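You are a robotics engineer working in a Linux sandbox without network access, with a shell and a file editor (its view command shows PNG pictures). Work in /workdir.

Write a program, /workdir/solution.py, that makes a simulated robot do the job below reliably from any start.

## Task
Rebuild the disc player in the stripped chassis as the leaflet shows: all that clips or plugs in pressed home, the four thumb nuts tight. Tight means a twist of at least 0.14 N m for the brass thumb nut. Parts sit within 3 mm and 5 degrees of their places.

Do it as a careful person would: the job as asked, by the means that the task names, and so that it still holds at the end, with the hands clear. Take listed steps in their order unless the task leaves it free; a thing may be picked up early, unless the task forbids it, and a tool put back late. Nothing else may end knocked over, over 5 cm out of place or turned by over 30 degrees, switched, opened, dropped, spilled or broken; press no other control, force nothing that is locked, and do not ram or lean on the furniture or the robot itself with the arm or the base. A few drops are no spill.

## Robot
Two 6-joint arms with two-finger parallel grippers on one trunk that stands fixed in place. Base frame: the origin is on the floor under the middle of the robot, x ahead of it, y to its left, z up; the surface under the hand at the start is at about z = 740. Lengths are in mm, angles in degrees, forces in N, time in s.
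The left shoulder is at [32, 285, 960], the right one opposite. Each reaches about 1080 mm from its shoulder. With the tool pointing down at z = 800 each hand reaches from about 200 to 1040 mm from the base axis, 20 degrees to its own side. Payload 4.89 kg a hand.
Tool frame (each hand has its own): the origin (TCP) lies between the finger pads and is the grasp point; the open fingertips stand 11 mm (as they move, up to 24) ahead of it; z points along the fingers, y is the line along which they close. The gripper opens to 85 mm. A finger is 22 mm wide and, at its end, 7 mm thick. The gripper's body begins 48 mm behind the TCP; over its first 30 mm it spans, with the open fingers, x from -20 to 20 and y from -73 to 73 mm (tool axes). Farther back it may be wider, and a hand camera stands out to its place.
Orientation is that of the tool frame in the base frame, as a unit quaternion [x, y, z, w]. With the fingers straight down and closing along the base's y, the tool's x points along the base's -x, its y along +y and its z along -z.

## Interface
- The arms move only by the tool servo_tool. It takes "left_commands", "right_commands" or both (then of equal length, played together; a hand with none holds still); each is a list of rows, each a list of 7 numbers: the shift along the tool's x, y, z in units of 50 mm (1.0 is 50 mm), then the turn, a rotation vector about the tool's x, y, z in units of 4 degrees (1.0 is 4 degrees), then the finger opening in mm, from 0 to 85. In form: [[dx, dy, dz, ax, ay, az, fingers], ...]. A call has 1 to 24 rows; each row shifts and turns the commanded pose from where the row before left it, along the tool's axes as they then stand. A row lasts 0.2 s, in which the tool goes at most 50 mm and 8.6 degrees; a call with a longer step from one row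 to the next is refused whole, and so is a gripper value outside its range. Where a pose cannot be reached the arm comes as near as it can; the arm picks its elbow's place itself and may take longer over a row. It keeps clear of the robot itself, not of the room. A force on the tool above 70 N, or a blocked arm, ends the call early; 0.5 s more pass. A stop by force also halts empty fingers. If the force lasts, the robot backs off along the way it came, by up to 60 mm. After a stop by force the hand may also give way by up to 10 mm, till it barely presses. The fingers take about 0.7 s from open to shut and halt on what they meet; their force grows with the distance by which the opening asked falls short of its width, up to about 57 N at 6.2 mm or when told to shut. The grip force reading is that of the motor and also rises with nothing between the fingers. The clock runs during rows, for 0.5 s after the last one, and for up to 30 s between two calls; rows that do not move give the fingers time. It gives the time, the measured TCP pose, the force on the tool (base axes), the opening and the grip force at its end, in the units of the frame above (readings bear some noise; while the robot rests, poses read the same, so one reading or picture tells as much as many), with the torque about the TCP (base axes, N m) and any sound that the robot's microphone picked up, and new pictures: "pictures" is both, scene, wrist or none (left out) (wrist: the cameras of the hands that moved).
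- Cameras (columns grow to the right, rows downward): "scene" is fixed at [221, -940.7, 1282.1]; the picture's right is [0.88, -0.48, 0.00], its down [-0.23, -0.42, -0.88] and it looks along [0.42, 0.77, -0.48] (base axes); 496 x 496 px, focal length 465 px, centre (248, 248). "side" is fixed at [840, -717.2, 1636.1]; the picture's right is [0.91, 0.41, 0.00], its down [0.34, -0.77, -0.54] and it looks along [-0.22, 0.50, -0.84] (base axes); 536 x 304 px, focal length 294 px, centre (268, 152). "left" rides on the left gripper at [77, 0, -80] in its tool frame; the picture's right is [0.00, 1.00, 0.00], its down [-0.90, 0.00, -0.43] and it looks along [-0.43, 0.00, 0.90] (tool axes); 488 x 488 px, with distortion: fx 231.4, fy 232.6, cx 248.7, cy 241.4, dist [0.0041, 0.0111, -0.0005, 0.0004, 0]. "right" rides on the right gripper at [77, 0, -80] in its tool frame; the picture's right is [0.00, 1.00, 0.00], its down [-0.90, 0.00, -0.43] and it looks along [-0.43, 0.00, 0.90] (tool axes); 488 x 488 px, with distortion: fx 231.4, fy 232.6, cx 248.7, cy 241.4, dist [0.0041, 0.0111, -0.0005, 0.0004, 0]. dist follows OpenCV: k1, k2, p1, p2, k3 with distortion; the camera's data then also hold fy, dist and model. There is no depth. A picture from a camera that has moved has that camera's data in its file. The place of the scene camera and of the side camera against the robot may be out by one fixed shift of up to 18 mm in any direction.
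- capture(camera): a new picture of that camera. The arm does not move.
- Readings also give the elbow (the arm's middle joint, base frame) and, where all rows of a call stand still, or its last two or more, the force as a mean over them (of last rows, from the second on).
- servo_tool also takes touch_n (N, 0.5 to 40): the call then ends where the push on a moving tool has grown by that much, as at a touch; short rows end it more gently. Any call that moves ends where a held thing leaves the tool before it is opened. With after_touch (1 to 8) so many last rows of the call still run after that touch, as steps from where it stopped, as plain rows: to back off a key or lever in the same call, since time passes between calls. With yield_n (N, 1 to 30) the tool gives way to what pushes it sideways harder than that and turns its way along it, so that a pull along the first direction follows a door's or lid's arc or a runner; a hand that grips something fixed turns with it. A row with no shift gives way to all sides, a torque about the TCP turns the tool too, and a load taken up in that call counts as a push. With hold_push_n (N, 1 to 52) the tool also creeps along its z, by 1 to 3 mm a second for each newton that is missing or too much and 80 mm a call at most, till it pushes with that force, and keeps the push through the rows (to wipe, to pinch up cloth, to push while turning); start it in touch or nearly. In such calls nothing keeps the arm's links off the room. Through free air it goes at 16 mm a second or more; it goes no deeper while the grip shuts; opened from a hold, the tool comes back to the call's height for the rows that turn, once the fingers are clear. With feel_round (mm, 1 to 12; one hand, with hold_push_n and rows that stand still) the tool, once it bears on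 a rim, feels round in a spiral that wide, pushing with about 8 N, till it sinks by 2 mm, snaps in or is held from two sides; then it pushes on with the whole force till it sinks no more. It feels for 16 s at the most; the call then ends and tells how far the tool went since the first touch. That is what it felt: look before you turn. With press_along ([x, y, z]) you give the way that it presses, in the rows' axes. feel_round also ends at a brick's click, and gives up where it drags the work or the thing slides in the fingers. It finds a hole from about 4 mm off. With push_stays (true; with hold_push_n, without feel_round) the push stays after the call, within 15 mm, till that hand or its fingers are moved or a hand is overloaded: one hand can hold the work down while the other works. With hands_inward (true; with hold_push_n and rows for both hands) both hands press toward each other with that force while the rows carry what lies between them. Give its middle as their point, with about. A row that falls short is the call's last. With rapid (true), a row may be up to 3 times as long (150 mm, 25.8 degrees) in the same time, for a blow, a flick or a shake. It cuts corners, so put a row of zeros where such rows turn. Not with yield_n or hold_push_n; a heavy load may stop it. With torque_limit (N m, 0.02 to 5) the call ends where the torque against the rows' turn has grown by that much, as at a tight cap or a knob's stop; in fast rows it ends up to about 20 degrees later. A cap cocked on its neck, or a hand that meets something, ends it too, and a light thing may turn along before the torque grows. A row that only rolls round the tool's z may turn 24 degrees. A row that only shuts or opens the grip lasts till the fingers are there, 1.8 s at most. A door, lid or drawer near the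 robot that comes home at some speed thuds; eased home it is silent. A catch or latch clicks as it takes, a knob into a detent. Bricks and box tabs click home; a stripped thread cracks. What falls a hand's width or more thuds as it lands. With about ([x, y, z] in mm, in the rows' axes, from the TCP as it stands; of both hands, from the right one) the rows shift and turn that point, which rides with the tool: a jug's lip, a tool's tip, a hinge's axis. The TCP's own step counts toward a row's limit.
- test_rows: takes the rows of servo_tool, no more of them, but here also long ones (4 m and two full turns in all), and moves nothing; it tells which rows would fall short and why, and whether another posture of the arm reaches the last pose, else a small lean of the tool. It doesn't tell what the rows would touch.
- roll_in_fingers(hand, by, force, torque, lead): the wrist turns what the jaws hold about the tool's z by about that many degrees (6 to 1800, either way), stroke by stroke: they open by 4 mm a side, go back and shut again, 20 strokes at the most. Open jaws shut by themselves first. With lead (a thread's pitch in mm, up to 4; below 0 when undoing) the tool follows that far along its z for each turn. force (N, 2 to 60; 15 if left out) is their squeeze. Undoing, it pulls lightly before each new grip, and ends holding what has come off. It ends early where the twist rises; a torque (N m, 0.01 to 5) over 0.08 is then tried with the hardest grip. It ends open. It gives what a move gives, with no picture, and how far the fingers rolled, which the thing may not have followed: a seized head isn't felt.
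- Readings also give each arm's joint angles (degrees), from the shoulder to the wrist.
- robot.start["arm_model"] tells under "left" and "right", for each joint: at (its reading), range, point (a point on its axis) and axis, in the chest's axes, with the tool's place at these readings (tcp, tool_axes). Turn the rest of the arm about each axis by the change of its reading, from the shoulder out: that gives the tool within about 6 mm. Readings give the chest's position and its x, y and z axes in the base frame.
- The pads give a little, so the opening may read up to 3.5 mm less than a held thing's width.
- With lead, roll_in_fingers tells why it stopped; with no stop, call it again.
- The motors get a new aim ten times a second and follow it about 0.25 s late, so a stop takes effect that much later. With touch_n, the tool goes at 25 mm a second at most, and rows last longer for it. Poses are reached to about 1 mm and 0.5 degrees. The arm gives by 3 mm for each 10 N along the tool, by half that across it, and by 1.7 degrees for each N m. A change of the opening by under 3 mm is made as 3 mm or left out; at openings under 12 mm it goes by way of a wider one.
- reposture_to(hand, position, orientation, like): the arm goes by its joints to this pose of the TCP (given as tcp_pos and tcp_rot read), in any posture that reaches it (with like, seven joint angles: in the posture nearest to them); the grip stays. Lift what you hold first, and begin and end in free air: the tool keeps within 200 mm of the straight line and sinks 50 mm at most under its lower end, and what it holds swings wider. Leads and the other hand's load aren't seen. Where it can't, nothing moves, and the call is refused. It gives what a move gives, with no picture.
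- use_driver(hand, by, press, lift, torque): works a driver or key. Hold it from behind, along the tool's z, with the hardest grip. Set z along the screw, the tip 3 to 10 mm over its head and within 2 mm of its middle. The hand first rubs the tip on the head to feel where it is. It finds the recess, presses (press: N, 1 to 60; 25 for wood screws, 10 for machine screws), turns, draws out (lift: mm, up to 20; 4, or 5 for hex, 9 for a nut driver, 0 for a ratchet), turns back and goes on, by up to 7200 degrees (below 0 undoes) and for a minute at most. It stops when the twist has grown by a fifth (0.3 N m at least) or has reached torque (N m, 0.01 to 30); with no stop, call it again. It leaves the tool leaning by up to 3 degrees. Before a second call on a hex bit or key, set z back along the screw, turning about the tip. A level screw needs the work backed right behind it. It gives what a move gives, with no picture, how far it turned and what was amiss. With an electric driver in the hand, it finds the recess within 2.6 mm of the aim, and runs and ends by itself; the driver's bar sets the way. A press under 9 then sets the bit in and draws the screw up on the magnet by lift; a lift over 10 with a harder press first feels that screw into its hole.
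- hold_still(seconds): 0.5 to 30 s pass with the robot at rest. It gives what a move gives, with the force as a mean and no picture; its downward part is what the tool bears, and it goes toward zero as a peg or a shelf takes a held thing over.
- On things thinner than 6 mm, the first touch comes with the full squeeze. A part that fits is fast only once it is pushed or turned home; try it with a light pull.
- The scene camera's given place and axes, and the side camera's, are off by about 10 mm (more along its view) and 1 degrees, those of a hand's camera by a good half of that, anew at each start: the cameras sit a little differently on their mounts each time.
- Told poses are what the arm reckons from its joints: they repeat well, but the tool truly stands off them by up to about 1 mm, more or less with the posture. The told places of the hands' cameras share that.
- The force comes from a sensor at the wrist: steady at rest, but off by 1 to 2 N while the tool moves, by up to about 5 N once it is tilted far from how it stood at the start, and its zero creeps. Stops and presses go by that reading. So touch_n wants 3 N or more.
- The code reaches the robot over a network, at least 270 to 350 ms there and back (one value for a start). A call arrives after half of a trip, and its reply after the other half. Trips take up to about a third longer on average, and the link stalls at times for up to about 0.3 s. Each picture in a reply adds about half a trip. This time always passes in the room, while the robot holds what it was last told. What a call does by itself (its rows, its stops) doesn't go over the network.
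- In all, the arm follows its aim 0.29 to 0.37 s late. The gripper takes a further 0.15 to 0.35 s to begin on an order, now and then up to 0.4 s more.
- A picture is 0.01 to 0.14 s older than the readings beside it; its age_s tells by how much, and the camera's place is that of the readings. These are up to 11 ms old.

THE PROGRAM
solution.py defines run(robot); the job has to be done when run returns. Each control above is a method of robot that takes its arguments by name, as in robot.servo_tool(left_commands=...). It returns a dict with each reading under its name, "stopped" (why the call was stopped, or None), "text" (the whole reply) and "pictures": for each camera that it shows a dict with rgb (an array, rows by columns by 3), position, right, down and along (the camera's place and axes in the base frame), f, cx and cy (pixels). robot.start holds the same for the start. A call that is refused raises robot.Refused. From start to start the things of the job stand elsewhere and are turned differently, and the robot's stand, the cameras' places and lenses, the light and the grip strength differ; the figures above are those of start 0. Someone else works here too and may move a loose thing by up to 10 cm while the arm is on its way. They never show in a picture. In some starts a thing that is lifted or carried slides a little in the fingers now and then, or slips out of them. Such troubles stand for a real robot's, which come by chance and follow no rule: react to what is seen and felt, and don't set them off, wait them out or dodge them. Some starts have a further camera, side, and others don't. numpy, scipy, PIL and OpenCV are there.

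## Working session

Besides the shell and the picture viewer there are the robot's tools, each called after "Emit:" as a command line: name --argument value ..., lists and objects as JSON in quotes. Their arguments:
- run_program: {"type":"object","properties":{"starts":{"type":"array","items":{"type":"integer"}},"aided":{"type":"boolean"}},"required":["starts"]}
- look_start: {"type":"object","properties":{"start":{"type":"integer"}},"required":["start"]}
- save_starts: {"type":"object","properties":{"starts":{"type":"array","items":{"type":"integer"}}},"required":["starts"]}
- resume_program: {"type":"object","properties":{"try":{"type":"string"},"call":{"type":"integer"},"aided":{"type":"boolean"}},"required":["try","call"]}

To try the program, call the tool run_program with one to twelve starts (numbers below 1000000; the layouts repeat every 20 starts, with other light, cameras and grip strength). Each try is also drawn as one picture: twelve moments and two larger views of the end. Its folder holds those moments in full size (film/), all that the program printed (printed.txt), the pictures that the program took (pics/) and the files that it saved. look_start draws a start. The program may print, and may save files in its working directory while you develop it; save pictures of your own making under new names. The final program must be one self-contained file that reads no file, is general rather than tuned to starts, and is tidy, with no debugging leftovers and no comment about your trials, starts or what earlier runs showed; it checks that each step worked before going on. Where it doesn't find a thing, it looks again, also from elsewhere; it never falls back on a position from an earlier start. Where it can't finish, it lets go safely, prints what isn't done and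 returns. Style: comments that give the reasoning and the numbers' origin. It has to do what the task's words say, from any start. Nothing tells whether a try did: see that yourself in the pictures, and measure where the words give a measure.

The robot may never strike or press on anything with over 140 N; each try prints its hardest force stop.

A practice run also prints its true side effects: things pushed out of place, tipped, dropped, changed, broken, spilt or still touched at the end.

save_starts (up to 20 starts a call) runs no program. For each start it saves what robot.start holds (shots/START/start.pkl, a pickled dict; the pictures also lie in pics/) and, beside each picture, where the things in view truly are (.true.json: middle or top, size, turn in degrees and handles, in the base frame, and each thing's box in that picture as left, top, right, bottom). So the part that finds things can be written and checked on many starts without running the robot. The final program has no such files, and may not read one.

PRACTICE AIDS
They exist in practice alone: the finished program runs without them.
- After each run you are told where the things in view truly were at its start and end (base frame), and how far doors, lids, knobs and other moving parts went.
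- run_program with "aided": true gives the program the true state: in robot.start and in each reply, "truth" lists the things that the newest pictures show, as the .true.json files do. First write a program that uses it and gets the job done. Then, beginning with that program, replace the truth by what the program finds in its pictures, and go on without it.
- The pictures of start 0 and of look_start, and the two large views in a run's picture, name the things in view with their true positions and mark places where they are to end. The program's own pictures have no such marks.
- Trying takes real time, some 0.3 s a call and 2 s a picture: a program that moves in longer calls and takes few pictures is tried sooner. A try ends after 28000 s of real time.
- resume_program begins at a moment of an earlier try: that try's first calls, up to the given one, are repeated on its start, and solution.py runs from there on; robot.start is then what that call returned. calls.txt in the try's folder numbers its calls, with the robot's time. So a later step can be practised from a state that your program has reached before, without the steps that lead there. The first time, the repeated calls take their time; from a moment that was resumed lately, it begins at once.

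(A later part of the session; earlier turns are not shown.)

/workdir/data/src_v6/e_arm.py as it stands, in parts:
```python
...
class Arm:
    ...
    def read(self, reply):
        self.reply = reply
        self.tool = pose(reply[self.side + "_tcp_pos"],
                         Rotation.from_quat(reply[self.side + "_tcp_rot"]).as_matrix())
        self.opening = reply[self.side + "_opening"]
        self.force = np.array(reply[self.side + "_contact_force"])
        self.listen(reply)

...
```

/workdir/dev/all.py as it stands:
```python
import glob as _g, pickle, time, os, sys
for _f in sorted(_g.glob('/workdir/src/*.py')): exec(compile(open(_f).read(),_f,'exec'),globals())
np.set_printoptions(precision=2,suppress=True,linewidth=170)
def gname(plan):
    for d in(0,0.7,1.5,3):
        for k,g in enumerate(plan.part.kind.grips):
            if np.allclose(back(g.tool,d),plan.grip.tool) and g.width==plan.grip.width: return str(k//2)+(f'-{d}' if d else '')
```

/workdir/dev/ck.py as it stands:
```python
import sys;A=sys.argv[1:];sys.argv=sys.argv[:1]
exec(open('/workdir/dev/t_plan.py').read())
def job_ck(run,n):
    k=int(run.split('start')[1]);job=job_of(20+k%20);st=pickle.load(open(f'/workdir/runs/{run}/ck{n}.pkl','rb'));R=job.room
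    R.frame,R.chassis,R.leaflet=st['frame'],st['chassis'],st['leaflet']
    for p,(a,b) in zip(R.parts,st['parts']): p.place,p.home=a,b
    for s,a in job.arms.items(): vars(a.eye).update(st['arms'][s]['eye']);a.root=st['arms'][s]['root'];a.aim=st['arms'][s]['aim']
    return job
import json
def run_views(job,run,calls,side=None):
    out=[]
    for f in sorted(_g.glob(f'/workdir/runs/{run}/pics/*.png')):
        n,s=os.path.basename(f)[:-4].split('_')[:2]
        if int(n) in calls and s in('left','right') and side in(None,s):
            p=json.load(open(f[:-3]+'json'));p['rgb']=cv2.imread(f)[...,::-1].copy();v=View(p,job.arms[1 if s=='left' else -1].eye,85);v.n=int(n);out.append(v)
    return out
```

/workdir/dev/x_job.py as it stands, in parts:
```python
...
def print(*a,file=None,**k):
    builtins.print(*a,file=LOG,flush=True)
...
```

```bash
cd /workdir && cat src/h_handling.py
```

```text
# ---------------------------------------------------------------------------------------------
# Taking parts up and putting them down
# ---------------------------------------------------------------------------------------------

STEEPEST = -np.cos(np.radians(62))  # the tool leans no farther from straight down
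ACROSS = 240  # farther over the robot's middle, an arm would meet the other one


@dataclass(eq=False)
class Goal:
    place: np.ndarray
    cost: float
    kind: str  # "seat", "holder", "mat" or "drag"


@dataclass(eq=False)
class Plan:
    cost: float
    part: Part
    arm: Arm
    grip: Grip
    start: np.ndarray  # the part's pose, as the twin or spin that the grip is meant for
    opening: float  # of the fingers as they come down
    goal: Goal
    hold: object = None  # the part's pose in the tool, while it is held


def cheapest(plans):
    return min(filter(None, plans), key=lambda plan: plan.cost, default=None)


def back(tool, distance):
    return tool @ shift(0, 0, -distance)


class Handling(Looking):
    def strain(self, arm, tool):
        """A cost for the arm's posture: a turned wrist, a stretched elbow, a reach across."""
        joints = arm.joints(tool)
        if joints is None or arm.joints(back(tool, 45)) is None or arm.sign * tool[1, 3] < -ACROSS:
            return np.inf
        across_middle = -arm.sign * apply(inverse(self.room.frame), tool[:3, 3])[1]
        return ((joints[5] / 130) ** 2 + (max(0, 45 - joints[2]) / 25) ** 2
                + max(0, across_middle - 60) / 60 + (angle(tool[:3, 2], -Z) / 50) ** 2)

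    def clears_ground(self, tool, opening):
        """The fingertips may brush the ground, but must miss the mat's edge."""
        return gap(moved(tool, 1.7 * Z), opening, [(GROUND, self.room.frame)], 1) >= 1

    def room_to_open(self, arm, tool, width, things, slacks=(6, 4, 2.5, 1.5)):
        """The best opening for fingers that come to or leave this pose, and a cost for how
        tight it is there; each slack is a gap between a pad and the part."""
        best = np.inf, None
        if (not all(self.room.reaches(arm, back(tool, distance)) for distance in (30, 0))
                or gap(tool, width, things[1:], 0) < -1):
            return best
        for slack in slacks:
            opening = min(width + 2 * slack, 85)
            least = 4 if self.clears_ground(tool, opening) else 0
            for distance in (0, 12, 30):
                least = gap(back(tool, distance), opening, things[1:], least) if least > 0 else least
            if least > 0:
                best = min(best, (2 / (least + 0.5) + 2 / slack - 0.7, opening))
            if least >= 4:
                break
        return best

    def plan(self, part, goals, shunned=(), shallower=0):
        """The cheapest way to take a part up and let it go at one of the goals, or None.
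        Tool poses like the shunned ones have failed before, and cost more."""
        kind, things, best = part.kind, self.room.things(but=[part]), None
        starts, ways = kind.spun(part.place, 7.5 if shallower else 15, self.room.frame[:3, 0]), []
        for grip in (replace(grip, tool=back(grip.tool, shallower)) for grip in kind.grips if grip.spare >= shallower):
            wanted = [goal for goal in goals if (grip.seats or goal.kind != "seat")
                      and (goal.place @ grip.tool)[2, 2] < STEEPEST]
            upright = [start for start in starts if wanted and (start @ grip.tool)[2, 2] < STEEPEST
                       and all(self.clears_ground(start @ grip.tool, grip.width + more) for more in (0, 3))]
            for arm in self.arms.values():
                takes = [(self.strain(arm, start @ grip.tool) + grip.cost, start) for start in upright]
                takes = [(cost + sum(2 * (apart(start @ grip.tool, each)[1] < 20) for each in shunned), start)
                         for cost, start in takes if cost < np.inf]
                ends = sorted(((goal.cost + self.strain(arm, goal.place @ grip.tool), goal)
                               for goal in wanted if takes), key=first)
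                ways += [(cost + ends[0][0], cost, arm, grip, start, ends) for cost, start in takes]
        leaving = {}
        for bound, cost, arm, grip, start, ends in sorted(ways, key=first):
            if bound >= (best.cost if best else np.inf):
                break
            tight, opening = self.room_to_open(arm, start @ grip.tool, grip.width, things)
            for end, goal in ends:
                if cost + tight + end >= (best.cost if best else np.inf):
                    break
                if (arm, grip, goal) not in leaving:
                    tool = moved(goal.place @ grip.tool, grip.short * Z)
                    leaving[arm, grip, goal] = self.room_to_open(arm, tool, grip.width, things, (2,))[0]
                total = cost + tight + end + leaving[arm, grip, goal]
                if total < (best.cost if best else np.inf):
                    best = Plan(total, part, arm, grip, start, opening, goal)
        return best

    def resting_places(self, part, rank=0):
        """Goals for a part that cannot go from where it lies to its seat: upright, which for
        the tuner is in its holder, or failing that any way up on a free piece of the mat."""
        kind, goals = part.kind, []
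        if kind.solid is TUNER:
            goals += [Goal(self.room.frame @ TUNER_HOLDER @ each, 0, "holder") for each in (LEVEL, HALF_TURN)]
        for side, (k, (rest, _)) in itertools.product(self.arms, enumerate(kind.rests)):
            if k or kind.solid not in (TUNER, DISPLAY):  # these two cannot stand by themselves
                lying = rest @ pose(-kind.solid.centre)
                lying = moved(lying, -Z * kind.solid.bottom(lying))
                spot = pose(self.room.free_spot(side, [part], rank))
                goals += [Goal(spot @ turn(Z, yaw) @ each, 6 if k else 0, "mat") for yaw in range(0, 360, 30)
                          for each in (kind.spun(lying, 90) if k else [lying])]
        return goals

    def plan_drag(self, part):
        """For a part that no grip suits: a plan to drag it under the tips of the shut fingers to
        where it can be gripped, or at least has more room. None if there is none."""
        solid, lying, things = part.kind.solid, part.place, self.room.things(but=[part])
        middle, top = apply(lying, solid.centre), apply(lying, solid.creases(1)[0])[:, 2].max()
        lengthwise = lying[:3, solid.size.argmax()] * solid.size.max()
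        tools = [shift(*(middle + share * lengthwise)[:2], top + fingertip(0)) @ turn(Z, yaw) @ DOWN @ shift(aside, 0, 0)
                 for aside in (0, -7, 7) for share in (0, -0.25, 0.25) for yaw in range(0, 360, 15)]
        tools = [(arm, tool) for tool in tools for arm in self.arms.values()
                 if self.strain(arm, tool) < 4 and self.room.free(arm, tool, 0, things, 1.5)]

        def room(way, things, limit):  # lifted a little, or the ground under it would count
            return min(clearance((solid, moved(lying, way + 2 * Z)), thing, limit) for thing in things)

        goals, plans, far_fetched = self.resting_places(part), [], 100
        for length, heading in itertools.product((30, 70, 120), range(0, 360, 30)):
            if not heading and any(plan.cost < far_fetched for plan in plans):
                break
            ways = [each * turn(Z, heading)[:3, 0] for each in np.linspace(6, length, length // 10)]
            if min(room(way, things, 0) for way in ways) < room(0, things, 0) - 0.3:
                continue
            arm, tool = next(((arm, tool) for arm, tool in tools
                              if all(self.room.free(arm, moved(tool, way), 0, things, 1) for way in ways)), (None, None))
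            goal = Goal(moved(lying, ways[-1]), 0, "drag")
            part.place = goal.place
            onward = arm and self.plan(part, goals)
            part.place = lying
            gain = room(ways[-1], things[1:], 40) - room(0, things[1:], 40)
            if onward or (arm and gain > 3):
                grip = Grip(inverse(lying) @ tool, 0, 0, False, 0, 0)
                plans.append(Plan(onward.cost if onward else 2 * far_fetched - gain, part, arm, grip, lying, 0, goal))
        return cheapest(plans)

    def drag(self, plan):
        """Presses with 4 N: the rubber tips then grip a part better than the bench does."""
        arm, way = plan.arm, (plan.goal.place - plan.start)[:3, 3] * (1, 1, 0)
        self.travel(arm, moved(plan.start @ plan.grip.tool, 12 * Z), 0)
        arm.lower(15, 3)
        arm.move([moved(arm.aim, way)], stride=2, hold_push_n=4)
        arm.move([moved(arm.aim, 25 * Z)], stride=5)
        plan.part.place = None
        self.look_round([plan.part], plan.start[:3, 3] + way / 2)

    def close_views(self, arm, tool):
        """Two views of a grip's place, taken with the hand turned as for the grip: the arm's own
        errors are then the same in the pictures as in the grip."""
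        things, views = self.room.things(), []
        for offsets in ([(-60, 0, -55), (0, 55, -50), (0, -55, -50), (-30, 0, -70), (0, 0, -80)],
                        [(0, 0, -30), (0, 0, -40)]):
            for spot, jaw in ((tool @ shift(*offset), jaw) for jaw in (85, 45) for offset in offsets):
                if self.room.free(arm, spot, jaw, things, 5) and self.room.route(arm, arm.aim, spot, jaw, things):
                    self.travel(arm, spot, jaw, look=True)
                    views.append(arm.view())
                    break
        if not views:
            raise Trouble("there is no place to look from")
        return views

    def close_look(self, plan):
        """Measures the part's pose from near by. Tells whether the plan still suits it."""
        part, kind = plan.part, plan.part.kind
        others, lean = self.room.things(but=[part])[1:], min(4, 150 / kind.solid.extent)
        views, guesses, tries = [], kind.mistakes(part.place), []
        if kind.solid is PANEL:  # from over its middle, neither its face nor its ends show
            views = self.overview(plan.arm, part.place)
            guesses = [by_its_buttons(part.place, views, others)]
        views += self.close_views(plan.arm, plan.start @ plan.grip.tool)
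        for k, place in enumerate(guesses):
            for reach in (12, 5):
                freedom = leeway(upright_at(kind.solid, place), (1.5, 1.5, 1), [lean] * 3)
                place, worth = fit(kind.solid, place, views, freedom, others, reach)
            tries.append((worth + 0.3 * likeness(kind.solid, place, views, others) - 0.04 * bool(k), worth, place))
        score, worth, place = max(tries, key=first)
        # The last view must show it by itself: it may have been moved since the first.
        if score < 0.3 or fit(kind.solid, place, views[-1:], freedom / 10, others, 4)[1] < 0.17:
            raise Lost("it is not where it was")
        if kind.solid is NUT:
            place = by_its_hole(place, views)
        # Two views give a small part's height and lean less well than the surface under it does.
        # Laid flat, a fit loses up to 0.07 of its worth; over 0.12 if the part really leans.
        flat = kind.settled(place, self.room.frame[2, 3])
        if flat is not None:
            freedom = leeway(upright_at(kind.solid, flat), (1, 1, 0.15), (0.05, 0.05, lean))
            flat, flat_worth = fit(kind.solid, flat, views, freedom, others, 6)
            place = flat if flat_worth > worth - 0.09 else place
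        distance, degrees = kind.apart(place, part.place)
        part.place = place
        plan.start = kind.nearest(part.place, plan.start)
        if distance > 1:
            _, plan.opening = self.room_to_open(plan.arm, plan.start @ plan.grip.tool, plan.grip.width,
                                                self.room.things(but=[part]))
        return distance < 4 and degrees < 10 and plan.opening is not None

    def take(self, plan):
        """Comes down on the part, shuts the fingers and lifts it."""
        arm, grip = plan.arm, plan.grip
        tool = plan.start @ grip.tool
        arm.move([back(tool, 25)], plan.opening, rest=2)
        if not arm.move([tool], stride=5, touch_n=6) and apart(arm.tool, tool)[0] > 2.5:
            raise Lost("the fingers met something")
        arm.settle(tool, (1.2, 1.2, 0.7))
        hold = inverse(arm.tool) @ plan.start
        arm.move([], 0, rest=3)
        # The pads give by up to 3.5 mm, and a damper by 3 mm more.
        if not max(grip.width - 6.5, 1.5) < arm.opening < grip.width + 1.5:
            arm.move([], plan.opening, rest=1)
            raise Lost("the fingers did not close on it")
        if not arm.move([moved(arm.aim, 20 * Z)], stride=5, touch_n=25):
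            arm.lower(20)
            arm.move([], plan.opening, rest=1)
            raise Lost("it does not come free")
        plan.hold = shift(0, -(hold @ grip.tool)[1, 3], 0) @ hold  # the pads draw it to their middle

    def see_held(self, plan, view):
        """Corrects the held part's pose in the tool by a picture. It may sit as it was gripped,
        have sagged and turned between the pads, have slid any way between them or, if held by
        a boss, have rolled. One view tells little, so a wider guess has to fit clearly better."""
        solid, place, tries = plan.part.kind.solid, view.tool @ plan.hold, []
        pinch = inverse(plan.hold) @ shift(0, 0, fingertip(plan.arm.opening) - 5)
        sag = leeway(pinch, (0.15, 0.15, 0.15), (0.1, 3, 0.5))
        sag[:3, 2] = 3 * place[2, :3]
        guesses = [(leeway(pinch, (0.15, 0.15, 0.15), (0.1, 0.3, 0.5)), 6, 0), (sag, 24, 0.05),
                   (leeway(pinch, (2, 0.2, 3), (0.2, 5, 0.7)), 28, 0.11)]
        if solid in (BRIDGE, DRIVE, DECODER):
            guesses.append((leeway(pinch, (1, 0.2, 2), (0.5, 1, 3)), 28, 0.08))
        for freedom, reach, doubt in guesses:
            found, worth = fit(solid, place, [view], freedom, (), reach)
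            before, after = (len(view.edges(solid, each, (), 1)) + 1 for each in (place, found))
            worth *= min(after / before, 1) ** 0.5  # turning faint edges out of sight is no merit
            if not doubt or worth > min(0.33, 2 * tries[0][0] + 0.1):  # a squeezed damper fits no guess well
                tries.append((worth - doubt, found))
        plan.hold = inverse(view.tool) @ max(tries, key=first)[1]

    def bring_over(self, plan, place, height):
        """Carries the part to a height over a pose. Returns a view from there."""
        self.travel(plan.arm, moved(place, height * Z) @ inverse(plan.hold),
                    load=(plan.part.kind.solid, plan.hold), but=[plan.part], look=True)
        view = plan.arm.view()
        self.see_held(plan, view)
        return view

    def put_down(self, plan, place, short):
        """Sets the part down at a pose; the fingers may meet the ground short of it."""
        arm = plan.arm
        self.bring_over(plan, place, short + 30)
        arm.move([moved(place, (short + 12) * Z) @ inverse(plan.hold)], stride=5, touch_n=6)
        arm.lower(18, 4)
        plan.part.place = place
        self.let_go(plan)

    def let_go(self, plan):
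        plan.arm.move([], plan.grip.width + 4.5, rest=2)
        plan.hold = None
        plan.arm.move([back(plan.arm.aim, 30)], stride=10, look=True)
```

```bash
cd /workdir && cat src/i_fitting.py src/j_job.py; cat dev/x_job.py
```

```text
# ---------------------------------------------------------------------------------------------
# Putting parts in
# ---------------------------------------------------------------------------------------------

TIGHT = 0.2  # N m: the task's 0.14 and a margin for the wrist sensor's noise
PITCH = 0.8  # the studs are M5


class Fitting(Handling):
    def carrier(self, step):
        return next((part for part in self.room.parts if part.kind.name == step.carrier), None)

    def seat(self, step):
        carrier = self.carrier(step)
        return (carrier.place if carrier else self.room.chassis) @ pose(step.seat)

    def see_seat(self, step, views, others):
        """Corrects the poses of the chassis and of the part's carrier by views of the seat."""
        room, carrier = self.room, self.carrier(step)
        things = [each for each in others if each[0] not in (GROUND, CHASSIS)]
        for shifts, turns, reach in (((1, 1, 0.3), 0.2, 8), ((5, 5, 0.3), 1, 24)):
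            place, worth = fit(CHASSIS, room.chassis, views, leeway(LEVEL, shifts, (0.02, 0.02, turns)), things, reach)
            if worth > 0.3:
                break
        else:
            raise Trouble("the chassis is not where it was")
        room.move_chassis(place)
        if carrier:
            carrier.place, _ = fit(carrier.kind.solid, carrier.place, views, leeway(LEVEL, (0.5, 0.5, 0.3), (0.02, 0.02, 0.15)),
                                   [each for each in others[1:] if each[0] is not carrier.kind.solid], 6)

    def blind(self, plan):
        """Whether the hand's own view of the seat would mislead: from over the panel it shows
        only the far wall, and from a leaning tool it is too flat to tell distances."""
        return plan.part.kind.solid is PANEL or angle(plan.arm.tool[:3, 2], -Z) > 30

    def line_up(self, step, plan):
        """Brings a held part just over its seat or holder. Returns the tool's pose with the part in it."""
        arm, kind, goal = plan.arm, plan.part.kind, plan.goal
        view = self.bring_over(plan, goal.place, kind.entry + 14)
        if goal.kind == "seat":
            if not self.blind(plan):
                self.see_seat(step, [view], self.room.things(but=[plan.part]) + [(kind.solid, view.tool @ plan.hold)])
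            goal.place = kind.nearest(self.seat(step), goal.place)
        seated = kind.nearest(goal.place, arm.tool @ plan.hold) @ inverse(plan.hold)
        over = moved(seated, Z * (kind.entry + 2.5))
        arm.move([over], stride=5, touch_n=6)
        arm.settle(over, (0.4, 0.4, 1.5))
        return seated

    def find_wall(self, arm, seat, hold):
        """The panel has 0.6 mm to spare at either end, and pivots in the fingers if one lands on a
        side wall. So one end is dipped between the walls (44 mm high, their ribs 30) and slid
        along until it meets its own; then the other end follows. Returns the seat as felt."""
        end = shift(0, PANEL.size[1] / 2, 0)
        tipped, along = seat @ shift(0, 0, 37) @ end @ turn(X, -2.5) @ inverse(end) @ inverse(hold), seat[:3, 1]
        arm.move([moved(tipped, 11 * Z - 5 * along), moved(tipped, -5 * along)], stride=3, touch_n=5)
        if arm.move([moved(tipped, 6 * along)], stride=0.7, touch_n=4):
            raise Trouble("the side wall was not felt")
        seat = moved(seat, along * (along @ (arm.tool - tipped)[:3, 3]))
        arm.move([seat @ shift(0, 0.2, 37) @ inverse(hold)], stride=2)
        arm.settle(seat @ shift(0, -0.6, 36) @ inverse(hold), (0.4, 0.4, 2), yaw=0.12)
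        return seat @ shift(0, -0.6, 0)

    def sink(self, arm, seated, entry, rest, end, force):
        """Lowers a held part toward end over its seat. Where it sticks it gets a push, and then
        feels round for the way in. Tells whether it got down to about rest over its seat, or so
        near that a slide in the fingers explains the difference: feeling on would drag the chassis."""
        mark, idle, near = np.inf, 0, rest + np.clip(entry / 2 - rest, 2, 6)
        for action in itertools.islice(itertools.cycle("lpf"), 15):
            if action == "l":
                arm.lower(arm.tool[2, 3] - seated[2, 3] - end)
            elif action == "p" or not idle:
                arm.push(force)
            else:
                arm.push(force, feel_round=3)
            height = arm.tool[2, 3] - seated[2, 3]
            mark, idle = (height, 0) if height < mark - 2 else (mark, idle + 1)
            if height < rest + 2 or (height < near and idle) or idle > 5:
                break
        return height < near

    def insert(self, step, plan):
        """Takes the held part down to its clips, its thread or its seat. Returns the tool's pose
        with the part right home."""
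        arm, kind, short = plan.arm, plan.part.kind, plan.grip.short
        force = 20 if kind.solid is FUSE else 10  # it would roll off its clips if only laid on them
        for _ in range(2):
            seated = self.line_up(step, plan)
            # Fingers that cannot follow stop at the same height however deep they hold the part.
            deeper = max(0, (seated @ plan.hold @ plan.grip.tool - seated)[2, 3])
            rest = max(short and short + deeper, kind.catch * (plan.goal.kind == "seat"))
            if kind.solid is PANEL:  # once well between its ribs, it is safe to let go
                seated, rest = self.find_wall(arm, seated @ plan.hold, plan.hold) @ inverse(plan.hold), 5
            if self.sink(arm, seated, kind.entry, rest, short - 2 if short else -4, force):
                # Feeling round may have dragged the loose chassis along.
                drag = (arm.tool - seated)[:3, 3] * (1, 1, 0)
                if plan.goal.kind == "seat" and np.linalg.norm(drag) > 2.5:
                    self.room.move_chassis(moved(self.room.chassis, drag))
                    return moved(seated, drag)
                return seated
            arm.move([moved(arm.aim, Z * (seated[2, 3] + kind.entry + 14 - arm.tool[2, 3]))], stride=8)
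        raise Trouble("it does not go in")

    def press(self, arm, forces, lowest):
        """Raises the push step by step until a clip snaps: the jolt that follows is about twice
        the push. Gives up where the tool sinks below lowest, as when the fingers slide."""
        snaps = arm.snaps
        for force in forces:
            arm.push(force)
            if arm.snaps > snaps or arm.tool[2, 3] < lowest or arm.reply["stopped"]:
                break

    def press_top(self, arm, part, forces):
        """Presses on a part with the tips of the shut fingers, then draws back to look."""
        things = self.room.things(but=[part])
        tools = [part.place @ grip.tool for grip in grips(*part.kind.top, 0)]
        tool = min(tools, key=lambda each: self.strain(arm, each) + apart(each, arm.aim)[1] / 90 - gap(each, 0, things, 2))
        over = moved(tool, Z * (part.kind.catch + 7))
        self.travel(arm, moved(over, 12 * Z), 0)
        arm.move([over], stride=5, touch_n=5)
        arm.settle(over, (0.8, 0.8, 2))
        if not arm.lower(part.kind.catch + 10):
            raise Lost("it is not felt at its seat")
        self.press(arm, forces, tool[2, 3] - 2)
        arm.move([moved(arm.aim, (10 + 0.45 * arm.force[2]) * Z)])  # the arm first unbends
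        arm.move([moved(arm.aim, 20 * Z)], 50, rest=1, look=True)

    def see_seated(self, step, plan, up):
        """How far over its seat the camera now shows a part, which may be as much as up."""
        part, solid = plan.part, plan.part.kind.solid
        edge_on = self.blind(plan) or solid is DISPLAY
        views = self.overview(plan.arm, part.place) if edge_on else [plan.arm.view()]
        with contextlib.suppress(Trouble):
            self.see_seat(step, views, self.room.things())
            part.place = part.kind.nearest(self.seat(step), part.place)
        freedom = leeway(upright_at(solid, part.place), (0.5, 0.5, 1.5), [min(2, 60 / solid.extent)] * 3)
        others = self.room.things(but=[part])[1:]
        place, worth = max((fit(solid, moved(part.place, height * Z), views, freedom, others, 8)
                            for height in np.arange(0, up + 1, 3.0)), key=lambda each: each[1])
        for aside in (-6, 6) if solid in (DISPLAY, SWITCH) else ():  # thin enough to slip down beside
            freedom = leeway(pose(solid.centre), (0.7, 0.7, 0.3), (0.3, 4, 1))
            beside, worth_beside = fit(solid, part.place @ shift(aside, 0, 0), views, freedom, others)
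            if worth_beside > worth + 0.03:
                part.place = beside
                raise Lost("it stands beside its seat")
        if worth < 0.18:  # a black part against the dark notch still gets 0.25
            raise Lost("it does not show at its seat")
        return (apply(place, solid.centre) - apply(part.place, solid.centre))[2]

    def screw_on(self, plan, seated):
        """Runs a nut down its stud, some six turns. It is tight when a further try at the full
        twist hardly turns it."""
        arm = plan.arm
        arm.roll(450, TIGHT, PITCH)
        plan.hold = None
        for _ in range(7):
            # Once the thread has taken, the fingers stay at one height and let the nut sink between
            # them. They creep as they roll, so they are set back each time.
            level = pose(seated[:3, 3] + plan.grip.short * Z, (swing(arm.tool[:3, 2], -Z) @ arm.tool)[:3, :3])
            if arm.opening < plan.grip.width:
                arm.move([], plan.grip.width + 9, rest=2)
            arm.move([level], stride=2, touch_n=5)
            arm.settle(level, (0.8, 0.8, 0.7))
            tight, degrees = arm.roll(900, TIGHT, PITCH / 100)  # only with a lead does it tell why it stopped
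            if degrees < 15:
                break
        arm.move([back(arm.aim, 30)], stride=10, look=True)
        return tight

    def put_in(self, step, plan):
        """Seats the held part, and presses or screws it home. What clips in is home when it has
        been heard to snap; the rest when it shows at the height of its seat."""
        arm, part, kind, short, snaps = plan.arm, plan.part, plan.part.kind, plan.grip.short, plan.arm.snaps
        seated = self.insert(step, plan)
        part.place = seated @ plan.hold
        if kind.solid is NUT:
            tight = self.screw_on(plan, seated)
            part.home = self.see_seated(step, plan, kind.catch) < 2.5 and tight
            if not part.home:
                raise Stuck("it did not come tight on its seat")
            return
        if not short and arm.snaps == snaps:
            # Over about 40 N the fingers slide; what merely drops in gets one light push.
            self.press(arm, range(10, 35, 6) if kind.catch else [10], seated[2, 3] - 1.5)
        self.let_go(plan)
        for presses_left in range(5 if kind.top else 0, -1, -1):
            height = 0 if arm.snaps > snaps else self.see_seated(step, plan, max(kind.catch or 6, short))
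            part.home = arm.snaps > snaps if kind.catch else height < 2.5
            if part.home:
                return
            if presses_left:
                self.press_top(arm, part, range(8 if short else 28, 53, 4) if kind.catch else [10, 20])
        part.place = moved(part.place, height * Z)
        raise Trouble("it did not go home")
# ---------------------------------------------------------------------------------------------
# The job
# ---------------------------------------------------------------------------------------------

class Job(Fitting):
    plan_in_hand = None

    def choose(self, step, shunned):
        """The best next move for a step: a part of its kind to the seat, or else to a place
        from which it can get there. Shallower grips and dragging are the last resorts."""
        kind = KINDS[step.name]
        loose = [part for part in self.room.parts if part.kind is kind and not part.home and part.place is not None]
        seats = [Goal(place, 0, "seat") for place in kind.spun(self.seat(step), 30)
                 if kind.solid is not FUSE or place[2, 2] > 0.99]
        plans = [self.plan(part, seats, shunned) for part in loose]
        for shallower, rank in itertools.product((0, 0.7, 1.5, 3), range(3)):
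            if not any(plans):
                plans = [self.way_round(part, self.resting_places(part, rank), seats, shunned, shallower)
                         for part in loose]
        return cheapest(plans) or cheapest(map(self.plan_drag, loose))

    def way_round(self, part, goals, seats, *conditions):
        """The best move to one of these resting places from which the part can go on to its
        seat, at once or by way of a better resting place. None if there is none."""
        lying = part.place
        while plan := self.plan(part, goals, *conditions):
            goal, part.place = plan.goal, plan.goal.place
            better = [each for each in goals if each.cost < goal.cost]
            onward = self.plan(part, seats) or self.way_round(part, better, seats)
            part.place = lying
            if onward:
                break
            goals = [each for each in goals if max(part.kind.apart(each.place, goal.place)) > 1]
        return plan

    def move_part(self, step, plan):
        if plan.goal.kind == "drag":
            return self.drag(plan)
        self.take(plan)
        if plan.goal.kind == "mat":
            self.put_down(plan, plan.goal.place, plan.grip.short)
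        elif plan.goal.kind == "holder":
            plan.part.place = self.insert(step, plan) @ plan.hold
            self.let_go(plan)
        else:
            self.put_in(step, plan)

    def put_back(self, plan):
        """Sets a held part down where it was taken, or else on a free piece of the mat."""
        solid = plan.part.kind.solid
        spot = self.room.free_spot(plan.arm.sign, but=[plan.part])
        elsewhere = moved(plan.start, spot - (*apply(plan.start, solid.centre)[:2], solid.bottom(plan.start)))
        for place in (plan.start, elsewhere):
            try:
                return self.put_down(plan, place, 0)
            except Lost:
                raise
            except Trouble:
                self.draw_back(plan.arm)
        raise Stuck("it cannot be set down")

    def recover(self, plan, lost):
        """Frees the hand after a failed move, and finds out where the part and the chassis are now."""
        arm, part, carried = plan.arm, plan.part, plan.hold is not None
        if carried and lost:
            arm.move([], rest=4)  # fingers that have lost their hold need this long to shut
        if carried and arm.opening > 1.5:
            with contextlib.suppress(Lost):
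                self.draw_back(arm)
                self.put_back(plan)
            lost = plan.hold is not None
        spot = arm.tool[:3, 3] if plan.hold is not None or part.place is None else part.place[:3, 3]
        plan.hold = None
        self.draw_back(arm)
        with contextlib.suppress(Trouble):
            if lost:
                hints, part.place = [] if part.place is None else [part.place], None
                self.look_round([part], spot, hints)
            elif carried:
                self.see_chassis(arm)

    def draw_back(self, arm):
        """Takes the hand out of any tight place, by the way it came."""
        if arm is self.active and arm.tool[2, 3] < self.room.frame[2, 3] + 110:
            arm.move([back(arm.aim, 30)], stride=5, touch_n=20)

    def look_anew(self, step, heights):
        """When no move is in sight: looks for the step's parts all over, from the next of these heights."""
        if not heights:
            raise Stuck("it was not found, or cannot be taken as it lies")
        wanted = [part for part in self.room.parts if part.kind.name == step.name and not part.home]
        for part in wanted:
            part.place = None
        self.look_again(wanted, heights.pop(0))

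    def carry_out(self, step):
        """Tries a step until it is done. Turning a part over may take three moves by itself."""
        shunned, heights = [], [170, 260]
        for _ in range(14):
            plan = self.plan_in_hand = self.choose(step, shunned)
            try:
                if plan is None:
                    self.look_anew(step, heights)
                    continue
                if plan.part.kind.solid is PANEL:  # its far ends need the chassis's yaw to 0.2 degrees
                    self.see_chassis(plan.arm)
                suits, kind = self.close_look(plan), plan.part.kind
                plan.part.home = not kind.catch and max(kind.apart(plan.part.place, self.seat(step))) < 2.5
                if suits and not plan.part.home:
                    self.move_part(step, plan)
            except Trouble as trouble:
                print(f"{step.name}: {trouble}")
                if plan:
                    shunned.append(plan.start @ plan.grip.tool)
                    self.recover(plan, isinstance(trouble, Lost))
            if plan and plan.part.home:
                return
        raise Stuck("it failed too often")

    def work(self):
        self.survey()
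        self.look_again(self.room.parts, 170)
        for step in STEPS:
            self.carry_out(step)

    def leave(self):
        """Sets down whatever is still held, and takes the hands away."""
        plan, arm = self.plan_in_hand, self.active
        if plan and plan.hold is not None:
            with contextlib.suppress(Trouble):
                arm.lower(max(arm.tool[2, 3] - BENCH, 1), 4)
            self.let_go(plan)
        if arm:
            try:
                self.park(arm)
            except Trouble:
                arm.move([moved(arm.aim, 100 * Z)], stride=5, touch_n=15)


def run(robot):
    job = Job(robot)
    try:
        job.work()
    except (Trouble, Stuck, robot.Refused) as reason:
        print(f"Gave up: {reason}.")
    job.leave()
    left = [part.kind.name for part in job.room.parts if not part.home]
    print("Not done: " + ", ".join(left) if left else "The player is rebuilt.")
# the whole job with logging; RESUME = (checkpoint path, first step) to go on from a checkpoint
exec(open('/workdir/dev/harness.py').read())
import builtins
def print(*a,file=None,**k):
    builtins.print(*a,file=LOG,flush=True)
TN={'front panel':'black front panel','drive':'black disc drive','decoder board':'green decoder board','mains board':'brown mains board','display':'blue display board','clamp bridge':'grey clamp bridge','cooler':'finned cooler','switch':'mains switch block','tuner':'tuner module','thumb nut':'brass thumb nut','damper':'blue rubber damper','fuse':'white ceramic fuse'}
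def true_at(job,part):
    c=apply(part.place,part.kind.solid.centre);ts=[t for t in job.robot.last if t['name']==TN[part.kind.name] and 'centre' in t]
    if not ts: return ''
    t=min(ts,key=lambda t:np.linalg.norm(np.array(t['centre'])-c));return 'truth-belief '+r1(np.array(t['centre'])-c)
def wrap_after(cls,name,after):
    f=getattr(cls,name)
    def g(self,*a,**k):
        r=f(self,*a,**k);after(self,r,*a,**k);return r
    setattr(cls,name,g)
def where(job,part): return r1(apply(inverse(job.room.frame)@part.place,part.kind.solid.centre))+' z'+r1((inverse(job.room.frame)@part.place)[:3,2])
wrap_after(Job,'choose',lambda j,p,s,*a:log('PLAN',s.name,p and f'{p.cost:.1f} {p.arm.side} open {p.opening} grip {gname(p)} -> {p.goal.kind} from {where(j,p.part)}'))
wrap_after(Job,'close_look',lambda j,r,p:log('   seen',r,where(j,p.part),true_at(j,p.part)))
def rel(arm,tool,t=''): log('     off seat',t,r1(arm.tool[:3,3]-tool[:3,3]),r1(step_of(arm.tool@inverse(tool))[3:]))
wrap_after(Job,'line_up',lambda j,r,s,p:rel(p.arm,r,'hover'))
wrap_after(Job,'sink',lambda j,r,arm,seated,*a:rel(arm,seated,f'sunk {r}'))
wrap_after(Job,'see_seated',lambda j,r,step,plan,*a:log(f'   seated {r:.1f}',true_at(j,plan.part)))
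wrap_after(Job,'survey',lambda j,r:(log('frame',r1(j.room.frame[:3,3])),parts(j)))
wrap_after(Job,'look_round',lambda j,r,ps,*a:log('   look_round',[p.place is not None and where(j,p) for p in ps if not p.home]))
wrap_after(Job,'look_again',lambda j,r,ps,h:log('   look_again',[(p.kind.name,p.place is not None) for p in ps if p.place is None]))
_co=Job.carry_out
def co(self,step):
    k=next(i for i,s in enumerate(STEPS) if s is step);save(self,f'step {k} {step.name}');SHOW[0]=1;_co(self,step)
Job.carry_out=co
def find_resume(robot):
    t=robot.start['t']
    if t<1: return None
    for f in sorted(_g.glob('/workdir/runs/*/log.txt'),reverse=True):
        d=os.path.dirname(f)
        if not os.path.exists(d+'/calls.txt'): continue
        T={int(l.split()[0]):float(l.split()[1]) for l in open(d+'/calls.txt') if l[:1].isdigit()}
        for m in re.finditer(r'CHECKPOINT (\d+) step (\d+)',open(f).read()):
            if abs(T.get(int(m[1]),-9)-t)<0.16 and os.path.exists(f'{d}/ck{m[1]}.pkl'):
                st=pickle.load(open(f'{d}/ck{m[1]}.pkl','rb'))
                if np.linalg.norm(st['arms'][1]['aim'][:3,3]-robot.start['left_tcp_pos'])+np.linalg.norm(st['arms'][-1]['aim'][:3,3]-robot.start['right_tcp_pos'])<8:
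                    return f'{d}/ck{m[1]}.pkl',int(m[2]),int(m[2])+int(open('/workdir/dev/resume.txt').read())
    raise SystemExit('no checkpoint')
REL={'mains switch block':[(92.5,138,791)],'brown mains board':[(8,138,785)],'green decoder board':[(15,-128,785)],'white ceramic fuse':[(-32,138,782)],'tuner module':[(23,-159,790)],'finned cooler':[(-26,-126,786)],'black disc drive':[(8,8,791)],'grey clamp bridge':[(8,8,806)],'blue display board':[(-74,-116,781)],'black front panel':[(-91,0,786)],'brass thumb nut':[(*s,788) for s in STUDS],'blue rubber damper':[(*s,769) for s in STUDS]}
def verdict(job):
    if not job.robot.last: return
    T=[]
    for c in ('scene','left','right'): T+=job.robot.capture(camera=c).get('truth') or []
    ch=next((t for t in T if 'chassis' in t['name']),None)
    if not ch: return
    yaw=next((v for k,v in ch.items() if 'yaw' in k or 'turn' in k),-90)+90;F=inverse(shift(*ch['centre'][:2],0)@turn(Z,yaw));out={}
    for t in T:
        if t['name'] in REL and 'centre' in t:
            e=min((apply(F,t['centre'])-r for r in REL[t['name']]),key=np.linalg.norm)
            if np.linalg.norm(e)>1.6: out[t['name']]=r1(e)
    log('TRUE',out,'unseen',[n for n in REL if not any(t['name']==n for t in T)])
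def run(robot):
    RESUME=find_resume(robot);log('RESUME',RESUME)
    if RESUME: job=load(Job,robot,RESUME[0])
    else: px=Proxy(robot);job=px.job=Job(px)
    try:
        if RESUME:
            for step in STEPS[RESUME[1]:RESUME[2]]: job.carry_out(step)
        else: job.work()
    except Exception: log('GAVE UP',traceback.format_exc())
    save(job,'end');job.leave();verdict(job)
    left=[p.kind.name for p in job.room.parts if not p.home];log('RESULT',left);builtins.print('left',len(left),left[:1])
wrap_after(Job,'plan_drag',lambda j,r,p:log('   DRAG',r and r1((r.goal.place-r.start)[:3,3])))
wrap_after(Job,'find_wall',lambda j,r,arm,seat,hold:log('   wall felt',r1(r[:3,3]-seat[:3,3]),'F',r1(arm.force)))
if os.path.exists('/workdir/dev/patch.py'): exec(open('/workdir/dev/patch.py').read())
```

```bash
cd /workdir && for n in 100 105 110 115 120; do echo $n $(cat src/*.py | awk -v n=$n 'length>n' | wc -l); done; python3 -c "import black" ; python3 -c "import yapf"; python3 -c "import pyflakes"; python3 -c "import autopep8"; python3 --version; nproc; cat dev/harness.py; cat dev/t_re.py
```

```text
100 151
105 87
110 48
115 25
120 11
Python 3.13.15
2
# development only: logs calls and fits, saves checkpoints
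exec(open('/workdir/dev/all.py').read())
import re,traceback,copy
VERBOSE=[0];LOG=open('log.txt','w');T0=time.time();NAMES={id(v):k for k,v in list(globals().items()) if isinstance(v,Solid)}
def log(*a): print(*a,file=LOG,flush=True)
def r1(x,n=1): return str(np.round(np.asarray(x,float),n).tolist()).replace(' ','')
class Proxy:
    def __init__(s,robot,n=0): s.r=robot;s.n=n;s.start=robot.start;s.Refused=robot.Refused;s.job=None;s.truth={};s.last=[];s.jaw=0
    def __getattr__(s,name):
        f=getattr(s.r,name)
        def g(**k):
            s.n+=1
            try: r=f(**k)
            except Exception as e: log(s.n,name,'REFUSED',e);raise
            s.last=r.get('truth') or s.last
            h=k.get('hand') or ('left' if 'left_commands' in k else 'right' if 'right_commands' in k else None)
            if h and (VERBOSE[0] or r['stopped'] or 'heard' in r['text'] or len(k)>2 or name!='servo_tool' or 'reach' in r['text'] or abs(k[h+'_commands'][-1][6]-s.jaw)>1):
                s.jaw=k[h+'_commands'][-1][6] if name=='servo_tool' else -9
                rows=k.get(h+'_commands');o={a:b for a,b in k.items() if a not in(h+'_commands','pictures','hand','press_along')}
                txt=' | '.join(l for l in r['text'].split('\n') if not re.match(r'(t|left[_ ][\w \']*|right[_ ][\w \']*|chest \w+|picture.*|truth|stops so far|hardest press[^:]*):',l) and l.strip())
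                F=s.job.room.frame if s.job else np.eye(4)
                log(f"  {s.n} t{r['t']:.0f} {h[0]}",name if not rows else f'{len(rows)}r j{rows[-1][6]:.0f}',o or '','@',r1(apply(inverse(F),r[h+'_tcp_pos'])),'F',r1(r[h+'_contact_force']),'M',r1(r[h+'_moment'],2),'o',r[h+'_opening'],r[h+'_finger_force'],re.sub(r'stopped in row (\d+) \(\w+ hand\):',r'r\1',txt)[:500].replace('the force on the tool changed by as much as was asked; the commanded pose now lies on the row\'s line, as far along as the tool got','TOUCH'))
            return r
        return g
_fit=fit;SHOW=[0];NPIC=[0]
def fit(solid,place,views,freedom,things=(),reach=12):
    p,w=_fit(solid,place,views,freedom,things,reach)
    if SHOW[0]:
        NPIC[0]+=1;c=pose(solid.centre)
        log(f'    fit#{NPIC[0]}',NAMES.get(id(solid)),len(views),'v d',r1(apply(p,solid.centre)-apply(place,solid.centre),2),r1(step_of(p@inverse(place))[3:]),f'w {w:.2f}')
        pickle.dump((NAMES.get(id(solid)),place,p,freedom,[(NAMES.get(id(a)),b) for a,b in things],[dict(vars(v),smooth=None,eye=vars(v.eye).copy(),rgb=cv2.imencode('.png',v.rgb)[1]) for v in views]),open(f'fit{NPIC[0]}.pkl','wb'))
    return p,w
def quiet(f):
    def g(*a,**k):
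        old=SHOW[0];SHOW[0]=0
        try: return f(*a,**k)
        finally: SHOW[0]=old
    return g
search=quiet(search);find_chassis=quiet(find_chassis);find_leaflet=quiet(find_leaflet)
def save(job,tag):
    n=job.robot.n
    st=dict(n=n,frame=job.room.frame,chassis=job.room.chassis,leaflet=job.room.leaflet,parts=[(p.place,p.home) for p in job.room.parts],active=job.active and job.active.sign,
      arms={s:dict(eye=vars(a.eye).copy(),aim=a.aim,jaw=a.jaw,root=a.root,limits=a.limits) for s,a in job.arms.items()},model=job.robot.start['arm_model'],extra={k:v for k,v in vars(job).items() if k not in('robot','room','arms','active')} and None)
    pickle.dump(st,open(f'ck{n}.pkl','wb'));log('CHECKPOINT',n,tag,f'real {time.time()-T0:.0f} cpu {time.process_time():.0f}')
def load(cls,robot,path):
    st=pickle.load(open(path,'rb'));px=Proxy(robot,st['n']);px.start=dict(robot.start);px.start['arm_model']=st['model']
    fake=dict(position=[0,0,0],right=[1,0,0],down=[0,1,0],along=[0,0,1]);px.start['pictures']=dict(left=fake,right=fake)
    job=cls(px);px.job=job;job.room.frame=st['frame'];job.room.chassis=st.get('chassis',st['frame']);job.room.leaflet=st['leaflet'];job.active=job.arms.get(st['active'])
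    for p,(a,b) in zip(job.room.parts,st['parts']): p.place,p.home=a,b
    for s,a in job.arms.items():
        d=st['arms'][s];vars(a.eye).update(d['eye']);a.aim=d['aim'] if apart(d['aim'],a.tool)[0]<3 else a.tool;a.jaw=d['jaw']
    return job
def parts(job):
    for p in job.room.parts: log('   ',p.kind.name,p.place is not None and (r1(apply(inverse(job.room.frame)@p.place,p.kind.solid.centre)),'tilt',round(angle(p.place[:3,2],Z))),p.home)
def traced(cls,name,check=False):
    f=getattr(cls,name)
    def g(self,*a,**k):
        if check: save(self,name+' '+' '.join(str(getattr(getattr(x,'kind',x),'name',x))[:40] for x in a[:1]))
        else: log('>',name,*[getattr(getattr(x,'kind',x),'name','') for x in a])
        try: return f(self,*a,**k)
        except Trouble as e:
            if not hasattr(e,'told'): log('! TROUBLE',name,e);e.told=1
            raise
    setattr(cls,name,g)
exec(open('/workdir/dev/ck.py').read())
def show(job,p): return p.place is not None and (apply(inverse(job.room.frame)@p.place,p.kind.solid.centre).round(1),(inverse(job.room.frame)@p.place)[:3,2].round(2),(inverse(job.room.frame)@p.place)[:3,0].round(2))
_s=search
def search(*a):
    r=_s(*a)
    if r: print('   scores',[round(s,2) for s,_ in r])
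    return r
def again(run,ck,k,calls,area,fallen=True,hint=False):
    job=job_ck(run,ck);p=job.room.parts[k];p.place=None;V=run_views(job,run,calls);t=time.time()
    if len(area)==2 and np.isscalar(area[0]): x,y=area;area=((x-130,y-130),(x+130,y+130))
    job.find([p],V,area,fallen,[job.seat(STEPS[k])] if hint else ());print(run,len(V),p.kind.name,show(job,p),f'{time.time()-t:.0f}s')
  File "<string>", line 1, in <module>
    import black
ModuleNotFoundError: No module named 'black'
Traceback (most recent call last):
  File "<string>", line 1, in <module>
    import yapf
ModuleNotFoundError: No module named 'yapf'
Traceback (most recent call last):
  File "<string>", line 1, in <module>
    import pyflakes
ModuleNotFoundError: No module named 'pyflakes'
Traceback (most recent call last):
  File "<string>", line 1, in <module>
    import autopep8
ModuleNotFoundError: No module named 'autopep8'
```

```bash
cd /workdir && cat dev/sub.py && cat > dev/same.py <<'E'
# compares the code of two source folders, without comments, docstrings and layout
import ast,sys,glob,os,difflib
def code(f):
    t=ast.parse(open(f).read())
    for n in ast.walk(t):
        if isinstance(n,(ast.FunctionDef,ast.ClassDef)) and ast.get_docstring(n) is not None: n.body=n.body[1:] or [ast.Pass()]
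    return ast.unparse(t).splitlines()
for f in sorted(glob.glob('src/*.py')):
    o=os.path.join(sys.argv[1],os.path.basename(f))
    for l in difflib.unified_diff(code(o) if os.path.exists(o) else [],code(f),lineterm='',n=0):
        if l[:2] not in('--','++','@@'): print(os.path.basename(f)[:3],l[:230])
E
python3 dev/same.py data/src_v6
```

```text
def sub(f,a,b):
    f='/workdir/src/'+[x for x in __import__('os').listdir('/workdir/src') if x.startswith(f+'_')][0]
    s=open(f).read(); assert s.count(a)==1,(f,a,s.count(a)); open(f,'w').write(s.replace(a,b))
def between(f,a,z,b):
    f='/workdir/src/'+[x for x in __import__('os').listdir('/workdir/src') if x.startswith(f+'_')][0]
    s=open(f).read(); assert s.count(a)==1,(f,a,s.count(a)); i=s.index(a); j=s.index(z,i+1) if z else len(s); open(f,'w').write(s[:i]+b+s[j:])
```

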